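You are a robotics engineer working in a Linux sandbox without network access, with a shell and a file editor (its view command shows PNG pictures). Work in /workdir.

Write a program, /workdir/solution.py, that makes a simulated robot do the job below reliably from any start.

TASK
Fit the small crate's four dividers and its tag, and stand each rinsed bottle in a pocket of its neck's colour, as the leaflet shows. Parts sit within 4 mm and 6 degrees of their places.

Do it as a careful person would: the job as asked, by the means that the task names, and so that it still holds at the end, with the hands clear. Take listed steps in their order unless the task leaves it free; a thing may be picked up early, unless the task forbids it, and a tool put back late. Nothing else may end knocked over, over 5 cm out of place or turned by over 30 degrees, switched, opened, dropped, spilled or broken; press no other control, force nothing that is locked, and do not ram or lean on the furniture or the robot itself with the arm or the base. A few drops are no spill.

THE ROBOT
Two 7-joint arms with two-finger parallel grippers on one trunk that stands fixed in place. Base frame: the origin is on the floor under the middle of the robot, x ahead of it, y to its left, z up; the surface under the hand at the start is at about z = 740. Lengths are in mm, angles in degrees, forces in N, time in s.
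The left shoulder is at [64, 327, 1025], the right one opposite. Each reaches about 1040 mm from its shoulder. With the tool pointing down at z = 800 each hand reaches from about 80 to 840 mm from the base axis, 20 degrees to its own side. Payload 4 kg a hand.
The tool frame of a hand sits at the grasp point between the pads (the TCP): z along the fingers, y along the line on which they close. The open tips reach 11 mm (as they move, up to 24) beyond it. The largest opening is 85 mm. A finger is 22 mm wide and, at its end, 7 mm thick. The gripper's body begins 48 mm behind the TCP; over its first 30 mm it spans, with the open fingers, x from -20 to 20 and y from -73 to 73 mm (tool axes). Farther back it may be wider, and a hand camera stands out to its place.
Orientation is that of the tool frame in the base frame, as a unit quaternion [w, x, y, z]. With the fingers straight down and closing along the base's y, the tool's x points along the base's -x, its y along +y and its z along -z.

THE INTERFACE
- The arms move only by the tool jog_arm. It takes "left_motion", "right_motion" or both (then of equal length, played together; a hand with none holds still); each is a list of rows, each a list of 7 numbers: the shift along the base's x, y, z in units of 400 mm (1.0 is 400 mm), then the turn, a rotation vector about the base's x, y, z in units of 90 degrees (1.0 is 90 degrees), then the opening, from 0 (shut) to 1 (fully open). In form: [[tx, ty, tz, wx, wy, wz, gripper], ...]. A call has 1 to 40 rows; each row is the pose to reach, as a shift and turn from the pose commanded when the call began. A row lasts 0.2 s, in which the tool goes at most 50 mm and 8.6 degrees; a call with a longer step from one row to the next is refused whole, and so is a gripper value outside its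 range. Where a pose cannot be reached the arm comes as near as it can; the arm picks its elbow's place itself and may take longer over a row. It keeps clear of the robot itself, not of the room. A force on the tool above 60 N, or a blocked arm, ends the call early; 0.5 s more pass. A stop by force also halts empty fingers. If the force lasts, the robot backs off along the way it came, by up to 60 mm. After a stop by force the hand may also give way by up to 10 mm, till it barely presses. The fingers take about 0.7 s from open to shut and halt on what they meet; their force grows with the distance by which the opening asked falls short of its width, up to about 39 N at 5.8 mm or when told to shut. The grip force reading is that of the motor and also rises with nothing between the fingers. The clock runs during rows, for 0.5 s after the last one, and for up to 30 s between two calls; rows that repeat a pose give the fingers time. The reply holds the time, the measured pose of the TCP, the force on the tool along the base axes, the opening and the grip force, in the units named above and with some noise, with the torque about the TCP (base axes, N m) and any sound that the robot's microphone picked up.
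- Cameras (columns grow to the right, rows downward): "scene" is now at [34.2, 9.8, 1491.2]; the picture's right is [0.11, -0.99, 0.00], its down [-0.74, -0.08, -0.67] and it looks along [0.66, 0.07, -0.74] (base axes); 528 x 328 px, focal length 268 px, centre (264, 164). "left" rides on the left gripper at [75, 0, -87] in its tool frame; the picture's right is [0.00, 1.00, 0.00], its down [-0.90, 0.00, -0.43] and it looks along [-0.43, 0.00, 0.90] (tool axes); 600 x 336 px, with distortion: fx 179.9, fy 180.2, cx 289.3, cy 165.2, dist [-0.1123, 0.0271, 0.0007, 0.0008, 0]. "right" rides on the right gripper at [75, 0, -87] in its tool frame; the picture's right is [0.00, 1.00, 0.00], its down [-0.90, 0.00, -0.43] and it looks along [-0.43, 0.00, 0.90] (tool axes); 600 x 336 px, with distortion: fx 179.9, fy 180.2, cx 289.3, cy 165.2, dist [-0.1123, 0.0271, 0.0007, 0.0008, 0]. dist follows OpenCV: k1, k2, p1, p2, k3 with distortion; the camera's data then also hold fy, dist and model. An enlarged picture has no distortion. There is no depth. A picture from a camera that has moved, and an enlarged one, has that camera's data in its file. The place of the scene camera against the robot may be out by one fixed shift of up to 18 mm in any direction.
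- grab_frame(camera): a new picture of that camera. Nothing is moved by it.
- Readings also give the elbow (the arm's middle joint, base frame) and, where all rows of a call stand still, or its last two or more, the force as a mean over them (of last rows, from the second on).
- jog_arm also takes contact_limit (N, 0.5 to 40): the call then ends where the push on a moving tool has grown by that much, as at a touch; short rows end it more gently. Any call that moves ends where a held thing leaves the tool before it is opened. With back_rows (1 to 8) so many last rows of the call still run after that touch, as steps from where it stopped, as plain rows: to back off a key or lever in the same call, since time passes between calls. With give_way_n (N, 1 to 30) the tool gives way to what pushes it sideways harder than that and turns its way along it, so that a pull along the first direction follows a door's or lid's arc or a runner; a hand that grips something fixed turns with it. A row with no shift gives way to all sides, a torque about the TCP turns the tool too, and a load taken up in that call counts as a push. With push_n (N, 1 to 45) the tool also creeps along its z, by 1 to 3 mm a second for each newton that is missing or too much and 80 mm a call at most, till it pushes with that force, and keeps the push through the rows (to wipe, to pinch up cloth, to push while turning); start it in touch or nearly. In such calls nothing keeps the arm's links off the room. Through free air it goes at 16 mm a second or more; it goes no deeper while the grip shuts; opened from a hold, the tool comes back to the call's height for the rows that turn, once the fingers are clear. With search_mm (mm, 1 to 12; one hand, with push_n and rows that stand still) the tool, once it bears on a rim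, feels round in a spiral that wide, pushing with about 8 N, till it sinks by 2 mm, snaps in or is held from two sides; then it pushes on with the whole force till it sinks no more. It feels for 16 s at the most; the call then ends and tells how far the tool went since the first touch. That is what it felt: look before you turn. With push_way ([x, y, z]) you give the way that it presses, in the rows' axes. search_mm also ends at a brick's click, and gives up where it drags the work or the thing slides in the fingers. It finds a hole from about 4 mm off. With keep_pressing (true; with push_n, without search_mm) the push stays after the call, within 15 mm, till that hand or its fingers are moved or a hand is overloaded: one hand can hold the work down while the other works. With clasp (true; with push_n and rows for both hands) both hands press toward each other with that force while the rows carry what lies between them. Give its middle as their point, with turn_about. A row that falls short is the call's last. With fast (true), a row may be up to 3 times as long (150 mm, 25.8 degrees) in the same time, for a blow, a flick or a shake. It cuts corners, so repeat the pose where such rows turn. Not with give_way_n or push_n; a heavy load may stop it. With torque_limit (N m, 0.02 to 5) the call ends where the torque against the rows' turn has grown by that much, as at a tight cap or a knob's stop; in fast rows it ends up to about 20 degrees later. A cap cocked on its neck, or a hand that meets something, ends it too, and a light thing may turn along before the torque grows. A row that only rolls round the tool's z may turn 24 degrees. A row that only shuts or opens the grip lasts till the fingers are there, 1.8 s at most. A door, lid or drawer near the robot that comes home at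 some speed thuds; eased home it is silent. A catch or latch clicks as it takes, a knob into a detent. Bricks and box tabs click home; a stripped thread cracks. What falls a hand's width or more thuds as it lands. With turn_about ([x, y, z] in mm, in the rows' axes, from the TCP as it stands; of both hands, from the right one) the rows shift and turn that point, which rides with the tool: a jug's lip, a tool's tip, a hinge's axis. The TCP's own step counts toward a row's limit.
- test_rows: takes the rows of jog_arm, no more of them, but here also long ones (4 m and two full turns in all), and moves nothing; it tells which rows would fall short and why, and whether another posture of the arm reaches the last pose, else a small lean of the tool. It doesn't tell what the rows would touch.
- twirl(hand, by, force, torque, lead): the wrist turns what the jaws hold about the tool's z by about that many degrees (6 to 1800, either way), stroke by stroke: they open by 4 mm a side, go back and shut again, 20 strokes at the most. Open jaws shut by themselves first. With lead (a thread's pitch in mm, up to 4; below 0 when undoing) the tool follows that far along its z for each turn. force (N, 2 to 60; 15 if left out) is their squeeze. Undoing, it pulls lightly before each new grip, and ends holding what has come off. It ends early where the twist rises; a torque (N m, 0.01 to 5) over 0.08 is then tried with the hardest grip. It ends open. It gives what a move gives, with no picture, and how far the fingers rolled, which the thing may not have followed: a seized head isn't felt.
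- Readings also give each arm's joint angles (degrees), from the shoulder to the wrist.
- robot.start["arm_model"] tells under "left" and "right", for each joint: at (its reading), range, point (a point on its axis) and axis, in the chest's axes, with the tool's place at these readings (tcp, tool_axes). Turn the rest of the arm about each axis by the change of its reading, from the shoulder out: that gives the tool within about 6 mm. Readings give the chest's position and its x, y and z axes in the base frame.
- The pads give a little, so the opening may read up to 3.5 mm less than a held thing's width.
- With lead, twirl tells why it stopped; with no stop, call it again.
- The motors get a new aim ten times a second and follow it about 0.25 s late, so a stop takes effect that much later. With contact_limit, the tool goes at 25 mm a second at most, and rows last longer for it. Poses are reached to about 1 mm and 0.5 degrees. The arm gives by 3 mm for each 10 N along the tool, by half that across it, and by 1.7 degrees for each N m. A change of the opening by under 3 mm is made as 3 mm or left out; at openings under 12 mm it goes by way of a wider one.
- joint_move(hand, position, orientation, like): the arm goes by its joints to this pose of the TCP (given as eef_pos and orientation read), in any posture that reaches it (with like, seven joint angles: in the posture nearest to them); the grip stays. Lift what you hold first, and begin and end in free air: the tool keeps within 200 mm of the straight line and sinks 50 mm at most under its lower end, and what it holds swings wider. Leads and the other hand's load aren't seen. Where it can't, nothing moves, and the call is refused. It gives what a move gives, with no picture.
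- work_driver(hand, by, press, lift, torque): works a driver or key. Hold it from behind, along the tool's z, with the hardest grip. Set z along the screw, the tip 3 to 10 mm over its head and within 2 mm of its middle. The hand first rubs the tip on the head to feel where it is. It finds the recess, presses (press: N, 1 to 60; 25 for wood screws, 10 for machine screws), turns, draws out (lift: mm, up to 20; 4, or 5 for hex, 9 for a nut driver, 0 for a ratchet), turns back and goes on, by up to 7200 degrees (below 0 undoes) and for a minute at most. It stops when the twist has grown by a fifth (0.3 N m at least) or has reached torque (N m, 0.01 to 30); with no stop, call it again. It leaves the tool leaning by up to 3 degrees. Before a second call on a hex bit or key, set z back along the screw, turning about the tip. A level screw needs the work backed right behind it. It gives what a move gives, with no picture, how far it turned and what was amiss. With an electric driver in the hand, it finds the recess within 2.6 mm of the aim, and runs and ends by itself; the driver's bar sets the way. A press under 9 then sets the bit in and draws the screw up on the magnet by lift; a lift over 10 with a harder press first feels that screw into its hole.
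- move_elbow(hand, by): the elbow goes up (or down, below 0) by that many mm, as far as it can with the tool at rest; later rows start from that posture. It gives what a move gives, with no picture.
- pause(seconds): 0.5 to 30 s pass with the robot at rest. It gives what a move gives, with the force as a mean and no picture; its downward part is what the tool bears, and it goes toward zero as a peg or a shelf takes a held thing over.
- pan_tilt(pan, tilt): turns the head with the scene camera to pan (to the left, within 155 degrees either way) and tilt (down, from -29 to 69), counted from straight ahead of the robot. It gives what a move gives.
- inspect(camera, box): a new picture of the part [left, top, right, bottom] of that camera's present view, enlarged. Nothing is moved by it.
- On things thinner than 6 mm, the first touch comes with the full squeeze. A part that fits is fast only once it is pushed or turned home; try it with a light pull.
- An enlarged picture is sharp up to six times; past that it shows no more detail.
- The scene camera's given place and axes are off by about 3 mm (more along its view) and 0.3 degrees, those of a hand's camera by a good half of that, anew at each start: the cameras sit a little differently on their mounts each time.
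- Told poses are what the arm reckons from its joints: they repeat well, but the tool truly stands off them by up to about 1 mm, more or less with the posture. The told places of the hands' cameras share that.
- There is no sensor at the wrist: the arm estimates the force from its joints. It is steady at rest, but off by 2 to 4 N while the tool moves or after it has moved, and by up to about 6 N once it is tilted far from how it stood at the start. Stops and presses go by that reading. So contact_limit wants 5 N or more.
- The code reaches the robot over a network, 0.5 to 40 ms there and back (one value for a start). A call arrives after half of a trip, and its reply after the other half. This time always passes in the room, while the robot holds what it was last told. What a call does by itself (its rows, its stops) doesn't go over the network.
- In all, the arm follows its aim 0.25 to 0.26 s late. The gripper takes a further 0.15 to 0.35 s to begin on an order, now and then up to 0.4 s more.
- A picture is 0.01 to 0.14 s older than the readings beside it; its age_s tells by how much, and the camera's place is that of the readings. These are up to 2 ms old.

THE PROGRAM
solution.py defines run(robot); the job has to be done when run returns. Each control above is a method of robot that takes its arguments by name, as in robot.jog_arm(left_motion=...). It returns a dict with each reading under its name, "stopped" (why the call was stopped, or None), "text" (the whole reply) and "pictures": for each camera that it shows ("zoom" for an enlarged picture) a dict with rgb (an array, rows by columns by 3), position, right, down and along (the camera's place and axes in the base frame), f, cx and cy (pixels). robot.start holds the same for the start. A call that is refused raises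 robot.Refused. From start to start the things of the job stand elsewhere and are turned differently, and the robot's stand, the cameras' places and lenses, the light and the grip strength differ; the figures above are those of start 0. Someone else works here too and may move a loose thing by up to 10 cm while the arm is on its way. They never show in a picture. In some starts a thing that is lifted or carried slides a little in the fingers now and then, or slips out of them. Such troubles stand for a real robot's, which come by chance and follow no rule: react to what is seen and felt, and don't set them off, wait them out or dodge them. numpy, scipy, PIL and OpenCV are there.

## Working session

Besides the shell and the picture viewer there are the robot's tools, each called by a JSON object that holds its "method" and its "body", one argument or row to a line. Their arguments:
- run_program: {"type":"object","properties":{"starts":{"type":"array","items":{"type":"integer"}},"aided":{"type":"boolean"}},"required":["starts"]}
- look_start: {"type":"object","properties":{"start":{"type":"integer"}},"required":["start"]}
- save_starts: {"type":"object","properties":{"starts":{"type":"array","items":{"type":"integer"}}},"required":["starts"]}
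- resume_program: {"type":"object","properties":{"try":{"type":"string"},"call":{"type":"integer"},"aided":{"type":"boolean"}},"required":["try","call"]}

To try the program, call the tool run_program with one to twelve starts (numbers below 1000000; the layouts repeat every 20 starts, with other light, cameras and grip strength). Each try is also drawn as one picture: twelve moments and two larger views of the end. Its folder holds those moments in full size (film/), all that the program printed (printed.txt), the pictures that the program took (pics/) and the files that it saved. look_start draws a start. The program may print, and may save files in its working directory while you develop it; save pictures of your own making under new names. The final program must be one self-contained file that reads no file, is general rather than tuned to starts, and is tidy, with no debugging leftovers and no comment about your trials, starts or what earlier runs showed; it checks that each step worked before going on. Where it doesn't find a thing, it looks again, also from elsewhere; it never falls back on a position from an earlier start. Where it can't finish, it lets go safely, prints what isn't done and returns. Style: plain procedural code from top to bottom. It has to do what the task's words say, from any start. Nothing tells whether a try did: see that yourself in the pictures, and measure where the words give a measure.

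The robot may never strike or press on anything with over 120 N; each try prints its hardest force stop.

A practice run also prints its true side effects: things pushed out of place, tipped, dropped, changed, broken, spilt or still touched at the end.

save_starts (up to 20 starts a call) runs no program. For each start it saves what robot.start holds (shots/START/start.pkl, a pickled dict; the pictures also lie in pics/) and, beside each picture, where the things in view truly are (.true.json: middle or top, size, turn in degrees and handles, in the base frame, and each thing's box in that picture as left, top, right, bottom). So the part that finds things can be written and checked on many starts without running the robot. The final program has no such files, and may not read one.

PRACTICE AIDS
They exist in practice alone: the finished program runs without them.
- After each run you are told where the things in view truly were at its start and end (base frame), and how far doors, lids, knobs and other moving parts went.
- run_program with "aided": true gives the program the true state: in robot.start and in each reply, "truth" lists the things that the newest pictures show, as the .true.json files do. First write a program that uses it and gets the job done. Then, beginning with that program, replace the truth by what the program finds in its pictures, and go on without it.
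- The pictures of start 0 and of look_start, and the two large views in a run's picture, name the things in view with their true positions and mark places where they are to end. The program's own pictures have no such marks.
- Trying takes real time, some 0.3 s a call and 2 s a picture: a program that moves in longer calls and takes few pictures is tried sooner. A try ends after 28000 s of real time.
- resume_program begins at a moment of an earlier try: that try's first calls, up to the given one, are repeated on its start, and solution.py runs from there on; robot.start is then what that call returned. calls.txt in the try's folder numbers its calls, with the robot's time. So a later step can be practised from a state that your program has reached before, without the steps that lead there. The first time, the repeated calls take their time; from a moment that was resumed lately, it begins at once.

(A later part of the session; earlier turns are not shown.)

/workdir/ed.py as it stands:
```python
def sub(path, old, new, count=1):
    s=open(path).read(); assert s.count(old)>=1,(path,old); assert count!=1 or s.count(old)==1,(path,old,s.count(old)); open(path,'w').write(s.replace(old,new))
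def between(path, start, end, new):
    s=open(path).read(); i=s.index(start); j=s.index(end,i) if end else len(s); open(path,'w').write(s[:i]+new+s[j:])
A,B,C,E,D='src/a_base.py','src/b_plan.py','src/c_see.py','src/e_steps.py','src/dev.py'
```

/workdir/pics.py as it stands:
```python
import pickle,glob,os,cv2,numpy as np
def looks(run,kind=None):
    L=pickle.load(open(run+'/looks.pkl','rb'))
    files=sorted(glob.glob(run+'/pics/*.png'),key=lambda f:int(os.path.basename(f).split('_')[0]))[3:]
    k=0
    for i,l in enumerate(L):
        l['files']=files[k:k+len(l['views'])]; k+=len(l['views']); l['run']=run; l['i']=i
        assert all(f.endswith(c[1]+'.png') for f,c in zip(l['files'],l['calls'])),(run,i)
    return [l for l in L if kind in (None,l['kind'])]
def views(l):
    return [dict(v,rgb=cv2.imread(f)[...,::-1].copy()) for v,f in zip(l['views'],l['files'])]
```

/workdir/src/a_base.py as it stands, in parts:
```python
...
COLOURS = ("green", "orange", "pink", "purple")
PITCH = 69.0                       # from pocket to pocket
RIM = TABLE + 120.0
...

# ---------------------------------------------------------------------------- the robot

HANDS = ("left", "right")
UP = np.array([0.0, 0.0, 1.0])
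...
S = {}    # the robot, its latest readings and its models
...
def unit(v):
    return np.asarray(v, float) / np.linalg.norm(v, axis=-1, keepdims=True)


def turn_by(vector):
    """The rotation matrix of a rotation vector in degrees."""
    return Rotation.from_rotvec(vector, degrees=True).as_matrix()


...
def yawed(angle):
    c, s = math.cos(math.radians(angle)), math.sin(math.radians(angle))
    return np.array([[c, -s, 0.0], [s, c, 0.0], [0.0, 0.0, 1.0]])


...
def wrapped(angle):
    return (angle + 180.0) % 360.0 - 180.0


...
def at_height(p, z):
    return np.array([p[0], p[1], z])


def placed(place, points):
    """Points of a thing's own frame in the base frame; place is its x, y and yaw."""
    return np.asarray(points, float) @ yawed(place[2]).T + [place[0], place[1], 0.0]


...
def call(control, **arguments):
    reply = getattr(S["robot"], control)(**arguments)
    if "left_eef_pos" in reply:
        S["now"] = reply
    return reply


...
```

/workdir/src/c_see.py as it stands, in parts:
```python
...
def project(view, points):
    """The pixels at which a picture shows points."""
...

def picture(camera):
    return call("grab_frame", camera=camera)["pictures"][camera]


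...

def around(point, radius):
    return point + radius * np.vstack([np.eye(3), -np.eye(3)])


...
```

```bash
cd /workdir && export OMP_NUM_THREADS=1 && cat > tr.py <<'EOF'
"""truth helpers for offline work"""
import glob, numpy as np, cv2, pickle, importlib.util
from pics import *
np.set_printoptions(precision=2,suppress=True,linewidth=200)
def loadsol(parts=None):
    import types
    m=types.ModuleType('m')
    src=''.join(open(f).read() for f in ['src/a_base.py','src/b_plan.py','src/c_see.py']+sorted(glob.glob('src/d_*.py'))+['src/e_steps.py'])
    open('v/_m.py','w').write(src); exec(compile(src,'v/_m.py','exec'),m.__dict__); return m
def named(l,n): return [t for t in l['truth'] if t['name']==n]
def tcrate(l):
    t=named(l,'small crate')[0]; a=np.radians(t['yaw'])
    return np.array([t['centre'][0]-4.5*np.cos(a),t['centre'][1]-4.5*np.sin(a),t['yaw']])
def runs(*pre): return sorted(d for p in pre for d in glob.glob(f'runs/{p}*') if os.path.exists(d+'/looks.pkl'))
EOF
python3 - <<'EOF'
from tr import *
m=loadsol()
for r in runs('008','010'):
    L=looks(r)
    for hand in ('left','right'):
        ls=[l for l in L if l['kind']=='calib' and l['hand']==hand] or [l for l in L if l['kind']=='crate' and l['hand']==hand][2:5]
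        if not ls: continue
        acc={k:[] for k in list(m.COLOURS)+['red']}
        for l in ls:
            v=views(l)[1]; c=tcrate(l); hsv=cv2.cvtColor(cv2.GaussianBlur(v['rgb'],(0,0),1).astype(np.float32)/255,cv2.COLOR_RGB2HSV)
            for k,col in enumerate(list(m.COLOURS)+['red']):
                P=[((k-1.5)*69+dx,s*75,860) for s in (1,-1) for dx in (-15,0,15)] if k<4 else [(x,s*76,860) for s in (1,-1) for x in (-69,0,69)]
                uv=m.project(v,m.placed(c,P)).astype(int)
                for u,w in uv:
                    if 0<=u<600 and 0<=w<336 and hsv[w,u,1]>0.15: acc[col].append(hsv[w,u])
        s=f'{r[5:]:12s} {hand[0]} '
        for k,a in acc.items():
            a=np.array(a); 
            if k=='red': a[:,0]=(a[:,0]+180)%360-180
            q=np.percentile(a,[15,85],axis=0); s+=f'{k[:3]} h{q[0,0]:4.0f}..{q[1,0]:3.0f} s{q[0,1]:.2f}..{q[1,1]:.2f} | '
        w=views(ls[0])[0]['rgb'].reshape(-1,3).astype(float); g=w[(w.max(1)-w.min(1)<0.25*w.max(1))&(w.max(1)>70)&(w.max(1)<240)]
        print(s,np.median(g/g.mean(1,keepdims=True),0))
EOF
```

```text
008_start1   l gre h  98..105 s0.26..0.62 | ora h  21.. 24 s0.50..0.79 | pin h 333..336 s0.43..0.46 | pur h 270..279 s0.51..0.56 | red h   3..  5 s0.62..0.71 |  [1.02 1.01 0.97]
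008_start7   l gre h  78.. 99 s0.65..0.71 | ora h  24.. 27 s0.57..0.87 | pin h 341..343 s0.44..0.49 | pur h 277..289 s0.37..0.52 | red h   6.. 16 s0.43..0.76 |  [1.07 1.03 0.9 ]
010_start20  l gre h  91.. 96 s0.69..0.72 | ora h  23.. 24 s0.85..0.89 | pin h 344..346 s0.50..0.52 | pur h 285..298 s0.32..0.52 | red h   6..  7 s0.71..0.79 |  [1.11 1.   0.88]
010_start20  r gre h  89.. 99 s0.70..0.73 | ora h  24.. 25 s0.86..0.89 | pin h 340..343 s0.49..0.51 | pur h 275..280 s0.54..0.57 | red h   5..  7 s0.73..0.79 |  [1.06 1.02 0.92]
010_start23  l gre h  96..100 s0.66..0.71 | ora h  24.. 25 s0.81..0.87 | pin h 337..338 s0.45..0.49 | pur h 273..285 s0.43..0.57 | red h   5..  6 s0.68..0.77 |  [1.06 1.   0.94]
010_start23  r gre h  23.. 98 s0.68..0.75 | ora h  13.. 24 s0.84..0.86 | pin h 341..357 s0.50..0.66 | pur h   6..342 s0.55..0.69 | red h   5..  6 s0.74..0.78 |  [1.06 1.01 0.93]
010_start33  l gre h  98..101 s0.38..0.65 | ora h  20.. 25 s0.67..0.85 | pin h 339..341 s0.48..0.50 | pur h 277..278 s0.53..0.57 | red h   5..  6 s0.66..0.76 |  [1.07 1.   0.92]
010_start33  r gre h  69..101 s0.61..0.70 | ora h  22.. 25 s0.84..0.88 | pin h 338..345 s0.48..0.52 | pur h 274..303 s0.52..0.58 | red h   5..  6 s0.72..0.78 |  [1.05 1.02 0.93]
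010_start36  l gre h 102..114 s0.34..0.63 | ora h  22.. 25 s0.69..0.83 | pin h 331..333 s0.46..0.47 | pur h 270..274 s0.55..0.56 | red h   4..  5 s0.63..0.73 |  [1.03 1.   0.96]
010_start36  r gre h  86..100 s0.59..0.70 | ora h  22.. 24 s0.82..0.87 | pin h 337..340 s0.49..0.51 | pur h 277..287 s0.52..0.58 | red h   4..  5 s0.71..0.77 |  [1.06 1.   0.93]
```

```bash
cd /workdir && export OMP_NUM_THREADS=1 && python3 - <<'EOF'
from tr import *
out=[]
for r in runs('010')[:2]:
    l=looks(r,'survey')[0 if r.endswith('20') else -1]; V=views(l)
    print([(v['f'],v['cx'],v['cy']) for v in V[:10]])
    out.append(np.vstack([np.hstack([v['rgb'] for v in V[1+3*k:4+3*k]]) for k in range(3)])[100:900])
cv2.imwrite('v/a.png',np.vstack(out)[...,::-1])
EOF
```

```text
[(263.6, 264.0, 164.0), (790.8, 792.0, 492.0), (790.8, 264.0, 492.0), (790.8, -264.0, 492.0), (790.3, 791.5, 164.0), (790.3, 264.0, 164.0), (790.3, -263.5, 164.0), (790.8, 792.0, -164.0), (790.8, 264.0, -164.0), (790.8, -264.0, -164.0)]
[(257.8, 264.0, 164.0), (773.5, 792.0, 492.0), (773.5, 264.0, 492.0), (773.5, -264.0, 492.0), (773.0, 791.5, 164.0), (773.0, 264.0, 164.0), (773.0, -263.5, 164.0), (773.5, 792.0, -164.0), (773.5, 264.0, -164.0), (773.5, -264.0, -164.0)]
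```

View /workdir/v/a.png

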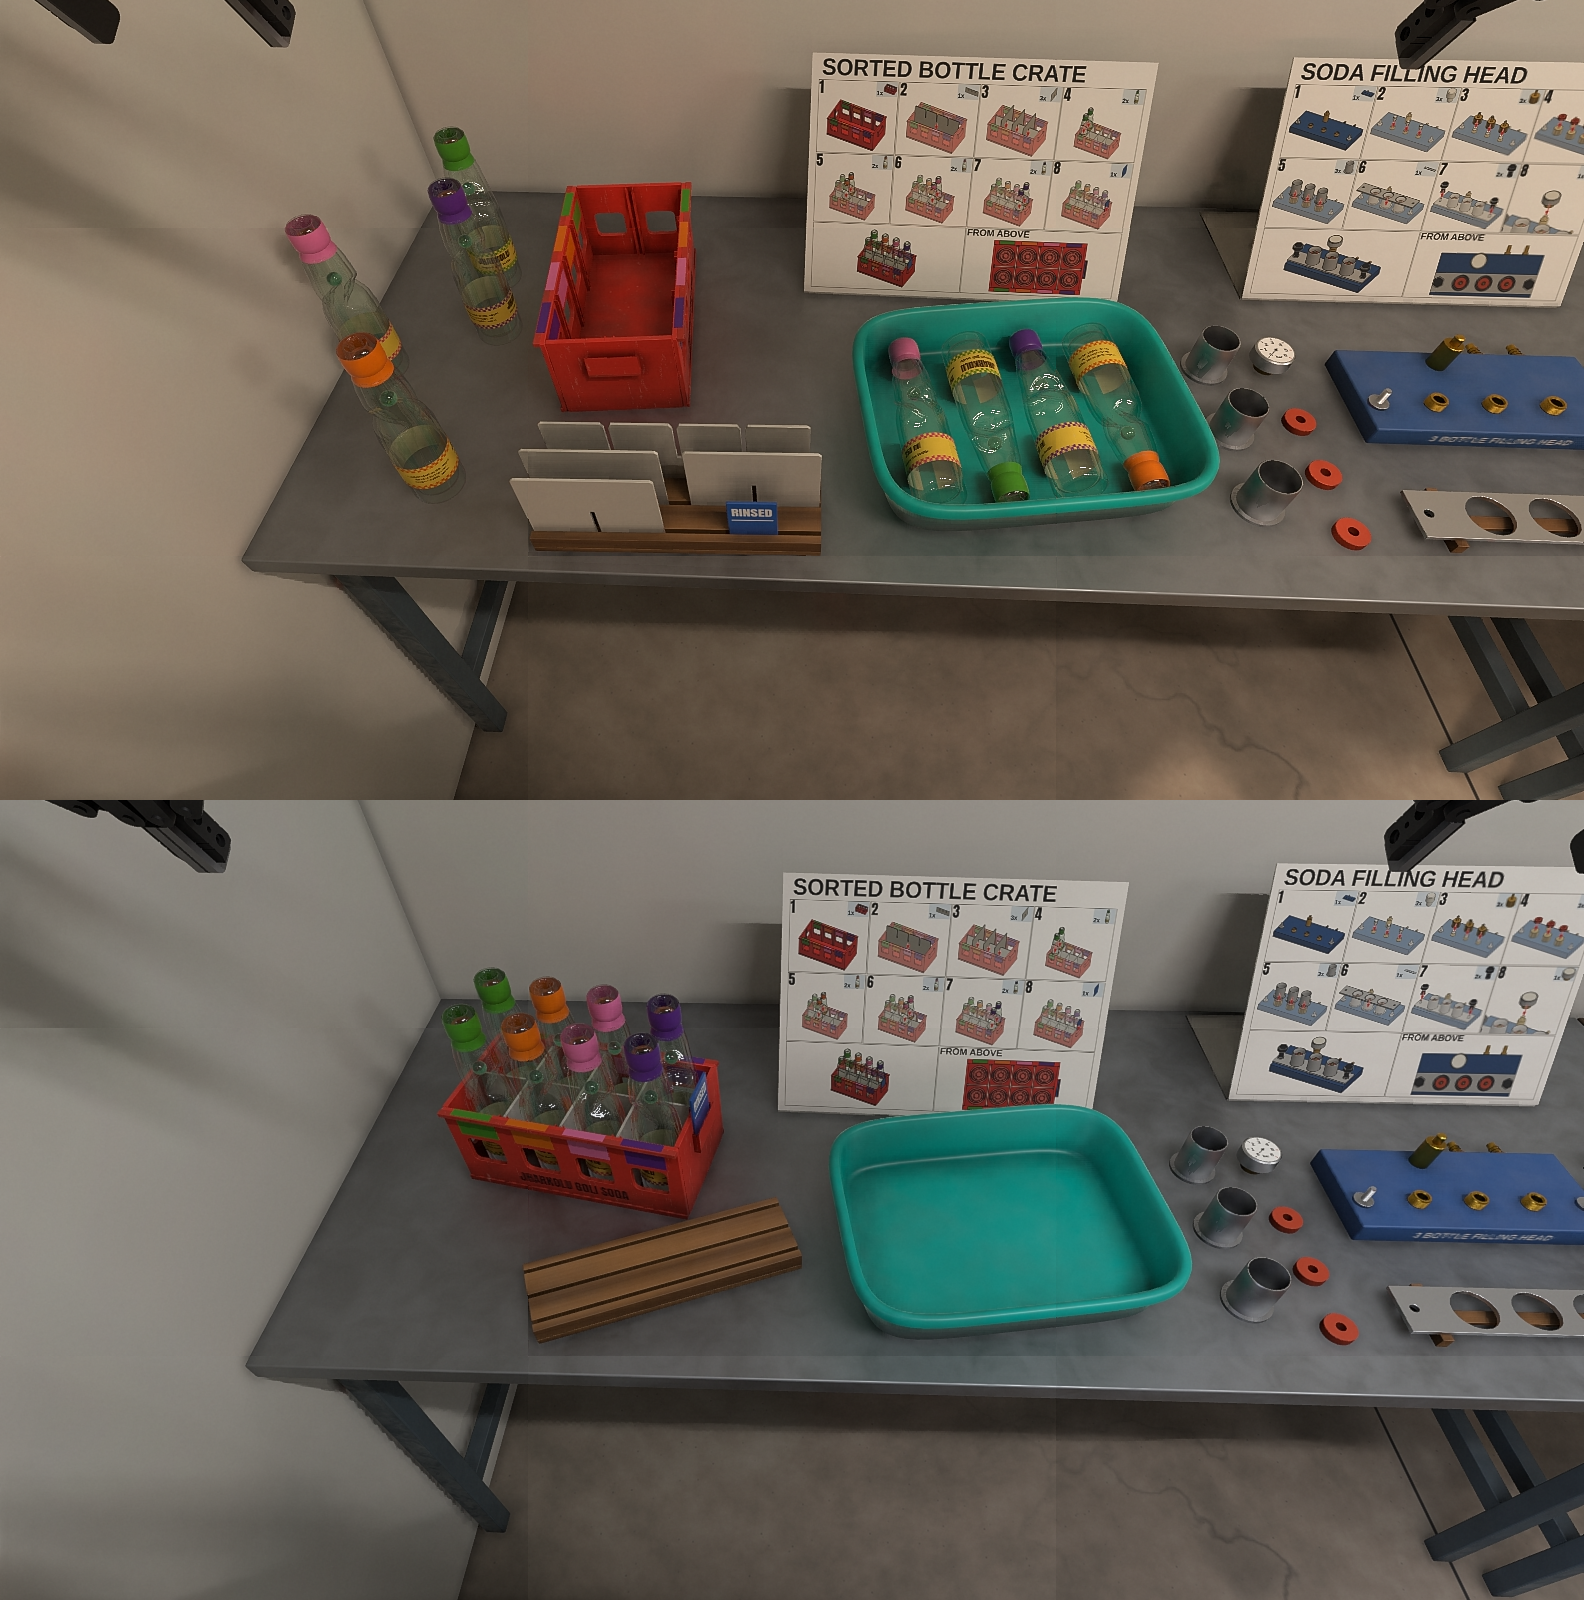

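```bash
cd /workdir && cat > src/d_1core.py <<'EOF'
# ---------------------------------------------------------------------------- finding things in pictures

def share(rgb, colour):
    """How surely pixels have a colour, from 0 to 1."""
    hue, saturation, value = np.moveaxis(cv2.cvtColor(rgb, cv2.COLOR_RGB2HSV), -1, 0)
    middle, width, least, most = HUES[colour]
    return (np.clip((width - abs(wrapped(hue - middle))) / 4.0 + 0.5, 0.0, 1.0) * np.clip((value - 0.06) / 0.04, 0.0, 1.0)
            * np.clip(np.minimum(saturation - least, most - saturation) / 0.1 + 0.5, 0.0, 1.0))


def pixels_at(image, pixels):
    """An image's values at pixels of any array shape; 0 outside it."""
    flat = np.clip(pixels.reshape(-1, 2) - 0.5, -9.0, 9999.0).astype(np.float32)
    padded = np.resize(flat, (-(-len(flat) // 512), 512, 2))
    values = cv2.remap(image, padded, None, cv2.INTER_LINEAR)
    return values.reshape(-1, *image.shape[2:])[:len(flat)].reshape(pixels.shape[:-1] + image.shape[2:])


def colour_map(view, colour):
    if colour not in view["maps"]:
        view["maps"][colour] = share(cv2.GaussianBlur(view["rgb"], (0, 0), 0.7), colour)
    return view["maps"][colour]


def shows(view, colour, points):
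    """How surely the picture shows a colour at points of the room."""
    return pixels_at(colour_map(view, colour), project(view, points))


def search(view, marks, middle, reach, step, yaws):
    """The place (x, y, yaw) at which a thing's marks match best, and how well, up to 1.

    Marks are a colour, a weight and points in the thing's frame; under 0 the colour must be absent.
    """
    size = 2 * round(reach / step) + 1
    rim = math.ceil(max(np.hypot(p[0], p[1]) for _, _, points in marks for p in points) / step) + 1
    x, y = (np.mgrid[:size + 2 * rim, :size + 2 * rim] - size // 2 - rim) * step + np.reshape(middle[:2], (2, 1, 1))
    layers = {(colour, z): shows(view, colour, np.stack([x, y, np.full(x.shape, z)], -1))
              for colour, z in {(colour, p[2]) for colour, _, points in marks for p in points}}
    best = np.array([*middle[:2], yaws[0]]), -np.inf
    for yaw in yaws:
        total = np.zeros((size, size), np.float32)
        for colour, weight, points in marks:
            for p, (i, j, _) in zip(points, np.rint(placed((0.0, 0.0, yaw), points) / step).astype(int) + rim):
                total += weight * layers[colour, p[2]][i:i + size, j:j + size]
        total = cv2.GaussianBlur(total, (3, 3), 0.6)
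        i, j = np.unravel_index(total.argmax(), total.shape)
        if total[i, j] > best[1]:
            best = np.array([x[i + rim, 0], y[0, j + rim], yaw]), total[i, j]
    return best[0], best[1] / sum(weight * len(points) for _, weight, points in marks if weight > 0)


def find_edges(view, points, along, outward, inside, beyond, reach):
    """Seek each edge of an outline within reach of where it is expected.

    The edges run along one direction and have a colour inside them; beyond may name the
    colour outside. Returned are their normals in the picture, how far along these they lie,
    the pixels to a mm, and which of them were found.
    """
    pixels = project(view, points)
    tangent = unit(project(view, points + 0.5 * along) - pixels + 1e-9)
    normal = tangent[:, ::-1] * [1.0, -1.0]
    normal *= np.sign(((project(view, points + 0.5 * outward) - pixels) * normal).sum(1) + 1e-9)[:, None]
    scale = view["f"] / np.maximum((points - view["position"]) @ view["along"], 30.0)
    count, gap = math.ceil(2.0 * (reach * scale.max() + 1.0)), 5
    offsets = 0.5 * np.arange(-count - gap, count + gap + 1)
    rgb = np.mean([pixels_at(view["rgb"], (pixels + k * tangent)[:, None] + offsets[:, None] * normal[:, None])
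                   for k in (-1.0, 0.0, 1.0)], axis=0)
    rgb = cv2.GaussianBlur(rgb, (7, 1), 1.2)
    inner, outer = rgb[:, :-2 * gap], rgb[:, 2 * gap:]
    likely = np.zeros(inner.shape[:2])
    for colour, next_to in set(zip(inside, beyond)):
        rows = (inside == colour) & (beyond == next_to)
        if colour == "light":
            likely[rows] = np.clip(4.0 * (inner[rows].min(-1) / (outer[rows].min(-1) + 0.02) - 1.05), 0.0, 1.0)
        else:
            apart = share(outer[rows], next_to) if next_to else 1.0 - share(outer[rows], colour)
            likely[rows] = share(inner[rows], colour) * apart
    change = np.maximum(((rgb[:, gap - 1:-gap - 1] - rgb[:, gap + 1:1 - gap]) * unit(inner - outer + 1e-6)).sum(-1), 0.0)
    offsets, rows = offsets[gap:-gap], np.arange(len(points))
    peak = np.pad((change[:, 1:-1] >= change[:, :-2]) & (change[:, 1:-1] >= change[:, 2:]), ((0, 0), (1, 1)))
    near = np.maximum(0.0, 1.0 - 0.7 * (offsets / (reach * scale[:, None] + 1.0)) ** 2)
    k = np.clip((peak * likely * near * np.sqrt(change)).argmax(1), 1, len(offsets) - 2)
    before, at, after = (change[rows, k + i] for i in (-1, 0, 1))
    offset = offsets[k] + 0.25 * np.clip((after - before) / (2.0 * at - before - after + 1e-9), -2.0, 2.0)
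    spot = pixels + offset[:, None] * normal
    framed = ((spot > 4.0) & (spot < np.array(view["rgb"].shape[1::-1]) - 4.0)).all(1)
    return normal, (spot * normal).sum(1), scale, framed & peak[rows, k] & (likely[rows, k] > 0.3) & (at > 0.008)


def fit(views, outline, start, spread, reaches):
    """Adjust a thing's measures until its outline lies on the edges in the pictures.

    outline(view, measures) gives the first arguments of find_edges; spread tells how well the
    measures are known beforehand. Returned are the measures, their uncertainty and the share
    of the edges that agree with them.
    """
    x, spread = np.array(start, float), np.array(spread, float)
    for reach in reaches:
        normal, wanted, scale, found = map(np.concatenate, zip(*[find_edges(*outline(view, x), reach) for view in views]))
        noise = np.hypot(0.35 / scale, 0.2)

        def misses(x):
            pixels = np.concatenate([project(*outline(view, x)[:2]) for view in views])
            return ((pixels * normal).sum(1) - wanted) / scale

        slopes = np.stack([(misses(x + step) - misses(x - step)) / 0.1 for step in 0.05 * np.eye(len(x))], 1)
        miss = misses(x)
        for tolerance in np.geomspace(reach, reach / 4.0, 6):
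            weights = found / noise ** 2 / (1.0 + miss ** 2 / (tolerance ** 2 + 4.0 * noise ** 2)) ** 2 / 4.0
            square = slopes.T * weights @ slopes + np.diag(spread ** -2.0)
            step = np.linalg.solve(square, (start - x) / spread ** 2 - slopes.T * weights @ miss)
            x, miss = x + step, miss + slopes @ step
    return x, np.sqrt(np.diag(np.linalg.inv(square))), np.mean(found & (abs(miss) < 3.0 * noise))


EOF
cat > src/d_2things.py <<'EOF'
# ---------------------------------------------------------------------------- the crate in pictures

def crate_marks(view, place):
    """The coloured patches on the rim, the red between them, and what lies past them as seen from the camera."""
    across = (view["position"] - at_height(place, 0.0)) @ yawed(place[2])[:, 1]
    walls = [(y, y + 11.0 * np.sign(y - across)) for y in (PATCH_Y, -PATCH_Y)]
    marks = [("red", 1.0, [(k * PITCH, y, RIM) for k in range(-2, 3) for y, _ in walls]),
             ("red", -0.4, [(k * PITCH, past, RIM) for k in range(-2, 3) for y, past in walls if abs(past) > abs(y)])]
    for k, colour in enumerate(COLOURS):
        run = (k - 1.5) * PITCH + np.array([-19.0, 0.0, 19.0])
        marks += [(colour, 1.0, [(x, y, RIM) for x in run for y, _ in walls]),
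                  (colour, -0.7, [(x, past, RIM) for x in run for _, past in walls])]
    return [mark for mark in marks if mark[2]]


def patch_edges():
    """Points on the edges of the rim's patches, the way out of the patch, and the colours on both sides."""
    edges = []
    for (k, colour), wall, side in itertools.product(enumerate(COLOURS), (1, -1), (1, -1)):
        x, y = (k - 1.5) * PITCH, wall * PATCH_Y
        edges += [((x + t, y + side * PATCH_HALF[1], RIM), (0, side, 0), colour, "") for t in np.linspace(-19, 19, 5)]
        edges += [((x + side * PATCH_HALF[0], y + t, RIM), (side, 0, 0), colour, "red") for t in (-2.2, 0.0, 2.2)]
    return [np.array(column) for column in zip(*edges)]


def crate_outline(view, x):
    """The measures are the crate's x, y, yaw and height error, and perhaps the camera's six errors."""
    points, outward, inside, beyond = S["patch edges"]
    outward = outward @ yawed(x[2]).T
    view = trued(view, x[4:]) if len(x) > 4 else view
    return view, placed(x, points) + x[3] * UP, np.cross(UP, outward), outward, inside, beyond


def rough_crate(view, near, reach, turn):
    place = search(view, crate_marks(view, near), near, reach, 4.0, near[2] + np.arange(-turn, turn + 1, 3.0))[0]
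    return search(view, crate_marks(view, place), place, 30.0, 2.0, place[2] + np.arange(-4.0, 5.0))[0]


def find_crate(views, near, reach=0.0, turn=0.0):
    """The crate's place, sought within reach and turn of another, or None."""
    start = rough_crate(views[0], near, reach, turn) if reach else near
    x, doubt, agreeing = fit(views[-1:], crate_outline, [*start, 0.0], [4.0, 4.0, 2.0, 0.7], (4.0, 2.0, 1.5))
    S["last"] = x, doubt, agreeing
    return x[:3] if agreeing > 0.2 and max(doubt[:2]) < 0.6 and doubt[2] < 0.4 else None


EOF
python3 - <<'EOF'
from ed import *
sub(A,'''# ---------------------------------------------------------------------------- the robot
''','''PATCH_Y, PATCH_HALF = 75.15, (24.25, 5.15)  # of the coloured patches on the rim
HUES = {"red": (3, 11, 0.4, 2), "orange": (24, 10, 0.45, 2), "yellow": (45, 10, 0.45, 2), "green": (100, 32, 0.3, 2),
        "teal": (172, 18, 0.35, 2), "blue": (217, 18, 0.4, 2), "purple": (270, 28, 0.25, 2), "pink": (331, 17, 0.25, 2),
        "brown": (26, 11, 0.3, 0.75)}      # hue, its tolerance, least and most saturation

# ---------------------------------------------------------------------------- the robot
''')
s=open(A).read().replace('taller\n\nPATCH_Y','taller\nPATCH_Y'); open(A,'w').write(s)
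between(C,'def picture(camera):','def around(','''def trued(view, errors):
    """A picture with its camera shifted and turned along its own axes."""
    axes = np.array([view["right"], view["down"], view["along"]])
    right, down, along = turn_by(errors[3:]) @ axes
    return dict(view, position=view["position"] + errors[:3] @ axes, right=right, down=down, along=along)


def developed(camera, raw):
    """A picture with the camera's place corrected and its colour cast taken out."""
    rgb = np.asarray(raw["rgb"], np.float32)[..., :3] / 255.0
    if camera not in S["gains"]:
        pixels = cv2.blur(rgb, (5, 5)).reshape(-1, 3)
        light = pixels.max(1)
        grey = pixels[(pixels.min(1) > 0.68 * light) & (light > 0.2) & (light < 0.95)]
        S["gains"][camera] = np.median(grey.mean(1, keepdims=True) / grey, axis=0) if len(grey) else np.float32(1.0)
    view = {key: np.array(raw[key], float) for key in ("position", "right", "down", "along")}
    view.update({key: raw[key] for key in ("f", "fy", "cx", "cy", "dist") if raw.get(key) is not None})
    return trued(dict(view, rgb=rgb * S["gains"][camera], maps={}, camera=camera), S["errors"][camera])


def picture(camera):
    return developed(camera, call("grab_frame", camera=camera)["pictures"][camera])


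def enlarged_box(camera, box):
    return developed(camera, call("inspect", camera=camera, box=[float(v) for v in box])["pictures"]["zoom"])


def enlarged(whole, points, most=4.0):
    """A picture of the part of the whole view that holds the points."""
    size = np.array(whole["rgb"].shape[1::-1], float)
    pixels = np.clip(project(whole, points).reshape(-1, 2), 0.0, size)
    low, high = pixels.min(0), pixels.max(0)
    half = size / 2 * np.clip(((high - low) / size).max(), 1.0 / most, 0.9)
    middle = np.clip((low + high) / 2, half, size - half)
    return enlarged_box(whole["camera"], [*(middle - half), *(middle + half)])


def stitched(whole, parts):
    """The scene camera's picture at three times the size, filled in with enlarged parts."""
    view = dict(whole, f=3.0 * whole["f"], cx=3.0 * whole["cx"], cy=3.0 * whole["cy"], maps={},
                rgb=cv2.resize(whole["rgb"], None, fx=3, fy=3, interpolation=cv2.INTER_LINEAR))
    for part in parts:
        k = view["f"] / part["f"]
        onto = np.array([[k, 0.0, view["cx"] - 0.5 - k * (part["cx"] - 0.5)], [0.0, k, view["cy"] - 0.5 - k * (part["cy"] - 0.5)]])
        size = view["rgb"].shape[1::-1]
        covered = cv2.warpAffine(np.ones(part["rgb"].shape[:2], np.float32), onto, size) > 0.4
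        view["rgb"][covered] = cv2.warpAffine(part["rgb"], onto, size, borderMode=cv2.BORDER_REPLICATE)[covered]
    return view


''')
EOF
cat >> tr.py <<'EOF'
def reset(m,r):
    m.S.update(gains={},errors={c:np.zeros(6) for c in ('scene','left','right')}); m.S['patch edges']=m.patch_edges()
    l=looks(r,'survey')[0]
    for v,c in zip(views(l),l['calls']):
        if c[1]!='zoom': m.developed(c[1],v)
def dev(m,l):
    out=[]; cam=None
    for v,c in zip(views(l),l['calls']):
        if c[1]!='zoom': cam=c[1]
        out.append(m.developed(cam,v))
    return out
def draw(m,v,P,col=(255,255,255),im=None,sc=1):
    if im is None: im=cv2.resize((np.clip(v['rgb'][...,::-1],0,1)*255).astype(np.uint8),None,fx=sc,fy=sc,interpolation=cv2.INTER_CUBIC)
    for u in m.project(v,P).reshape(-1,2): cv2.circle(im,tuple(np.clip(np.rint((u*sc-.5)*16),-1e6,1e6).astype(int).tolist()),16,col,-1,cv2.LINE_AA,4)
    return im
def tile(ims,ncol):
    H=max(i.shape[0] for i in ims); W=max(i.shape[1] for i in ims)
    M=np.zeros((-(-len(ims)//ncol)*H,ncol*W,3),np.uint8)
    for k,im in enumerate(ims): M[k//ncol*H:k//ncol*H+im.shape[0],k%ncol*W:k%ncol*W+im.shape[1]]=im
    return M
EOF
cat > t_cal.py <<'EOF'
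from tr import *
import time,sys
m=loadsol()
for r in runs(*sys.argv[1:]):
    reset(m,r); L=looks(r); print(r,m.S['gains'])
    for hand in m.HANDS:
        ls=[l for l in L if l['kind']=='calib' and l['hand']==hand]; V=[dev(m,l) for l in ls]; t=tcrate(ls[0]); t0=time.time()
        P=[]
        for v in V:
            p=m.find_crate(v,t+[20,-15,2],40,6); P.append(m.S['last'][0]); print('  ',hand,m.S['last'][0]-[*t,0],m.S['last'][1],round(m.S['last'][2],2))
        x,d,a=m.fit([v[1] for v in V],m.crate_outline,[*np.mean(P,0)[:3],0]+[0]*6,[5,5,3,.7,2,2,2,.3,.3,.3],(5,3,2,1.5,1.5))
        print('  CAL',x[:4]-[*t,0],x[4:],d[4:],round(a,2),round(time.time()-t0,1))
EOF
export OMP_NUM_THREADS=1; python3 t_cal.py 010
```

```text
runs/010_start20 {'scene': array([0.88, 0.99, 1.16], dtype=float32), 'left': array([0.89, 1.  , 1.15], dtype=float32), 'right': array([0.94, 0.98, 1.09], dtype=float32)}
   left [-0.36 -1.44  0.38 -0.31] [0.12 0.14 0.07 0.27] 0.88
   left [-2.86  0.28  0.3  -0.69] [0.13 0.12 0.07 0.29] 0.92
   left [-1.97  2.2   0.35  0.13] [0.11 0.09 0.05 0.21] 0.95
  CAL [-0.92  0.67  0.39 -0.07] [-0.38  0.37 -0.42 -0.39  0.08  0.1 ] [0.56 0.57 0.63 0.1  0.13 0.25] 0.93 0.2
   right [0.59 1.31 0.27 1.55] [0.18 0.12 0.06 0.23] 0.93
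   right [1.66 0.74 0.23 1.25] [0.16 0.15 0.07 0.27] 0.94
   right [ 1.32 -0.49  0.15  1.03] [0.17 0.19 0.07 0.27] 0.96
  CAL [1.46 0.82 0.58 0.25] [-0.81 -0.21  1.62  0.09 -0.16  0.33] [0.38 0.5  0.77 0.07 0.08 0.14] 0.96 0.1
runs/010_start23 {'scene': array([0.96, 0.99, 1.05], dtype=float32), 'left': array([0.95, 0.99, 1.06], dtype=float32), 'right': array([0.94, 0.99, 1.08], dtype=float32)}
   left [ 1.01 -2.01  0.29  0.98] [0.14 0.15 0.07 0.29] 0.9
   left [ 0.57 -1.27  0.24  0.55] [0.09 0.1  0.05 0.23] 0.88
   left [ 1.06 -0.35  0.21  0.53] [0.15 0.13 0.07 0.28] 0.88
  CAL [ 1.42 -1.24  0.09  0.12] [ 0.17 -1.28  0.42  0.05  0.08 -0.14] [0.59 0.62 0.64 0.11 0.13 0.26] 0.89 0.1
   right [-1.79  0.66  0.41  3.12] [0.22 0.17 0.08 0.3 ] 0.91
   right [2.46 0.76 0.32 4.51] [0.15 0.14 0.07 0.26] 0.91
   right [ 3.42 -2.63  0.28  3.65] [0.17 0.19 0.08 0.27] 0.91
  CAL [ 2.38 -0.03 -0.01  0.68] [ 1.86  0.38  4.8   0.14  0.26 -0.28] [0.39 0.52 0.77 0.08 0.08 0.14] 0.92 0.1
runs/010_start33 {'scene': array([0.96, 0.99, 1.05], dtype=float32), 'left': array([0.93, 0.99, 1.09], dtype=float32), 'right': array([0.95, 0.99, 1.08], dtype=float32)}
   left [ 0.37  1.87 -0.28 -1.16] [0.13 0.12 0.07 0.3 ] 0.82
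   left [ 0.98  0.31 -0.2  -1.23] [0.14 0.13 0.07 0.28] 0.91
   left [ 0.13 -0.88 -0.14 -1.04] [0.1  0.08 0.04 0.2 ] 1.0
  CAL [-0.03  0.49 -0.16 -0.17] [ 0.    2.4  -0.44 -0.15 -0.02  0.  ] [0.63 0.62 0.62 0.11 0.15 0.27] 0.91 0.1
   right [-1.99  1.48  0.01  2.74] [0.16 0.12 0.06 0.26] 0.88
   right [ 0.72  1.93 -0.08  3.66] [0.15 0.15 0.07 0.31] 0.87
   right [ 1.6  -0.79  0.01  3.61] [0.15 0.17 0.07 0.3 ] 0.98
  CAL [0.74 0.8  0.17 0.53] [ 0.37  0.1   4.38  0.05 -0.1   0.16] [0.48 0.56 0.68 0.1  0.11 0.21] 0.96 0.1
runs/010_start36 {'scene': array([0.93, 1.  , 1.09], dtype=float32), 'left': array([0.97, 0.99, 1.05], dtype=float32), 'right': array([0.95, 1.  , 1.06], dtype=float32)}
   left [ 0.77  0.71  0.21 -0.36] [0.13 0.14 0.07 0.31] 0.82
   left [-0.22 -0.04  0.15  0.03] [0.08 0.1  0.04 0.22] 0.98
   left [-1.2   0.93  0.15 -0.9 ] [0.13 0.14 0.07 0.29] 0.96
  CAL [-0.21  0.96  0.13 -0.09] [-1.13  1.39 -0.15 -0.22 -0.02 -0.05] [0.68 0.62 0.62 0.11 0.16 0.27] 0.92 0.1
   right [-2.16  0.4  -0.1   0.33] [0.18 0.14 0.07 0.3 ] 0.94
   right [-1.37  2.94 -0.03  1.16] [0.14 0.14 0.07 0.3 ] 0.91
   right [ 0.97  2.43 -0.13  1.81] [0.12 0.16 0.06 0.26] 0.91
  CAL [-0.02  1.46 -0.04  0.17] [ 1.01  0.18  1.47 -0.07 -0.2  -0.01] [0.5  0.57 0.69 0.1  0.11 0.21] 0.92 0.1
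```

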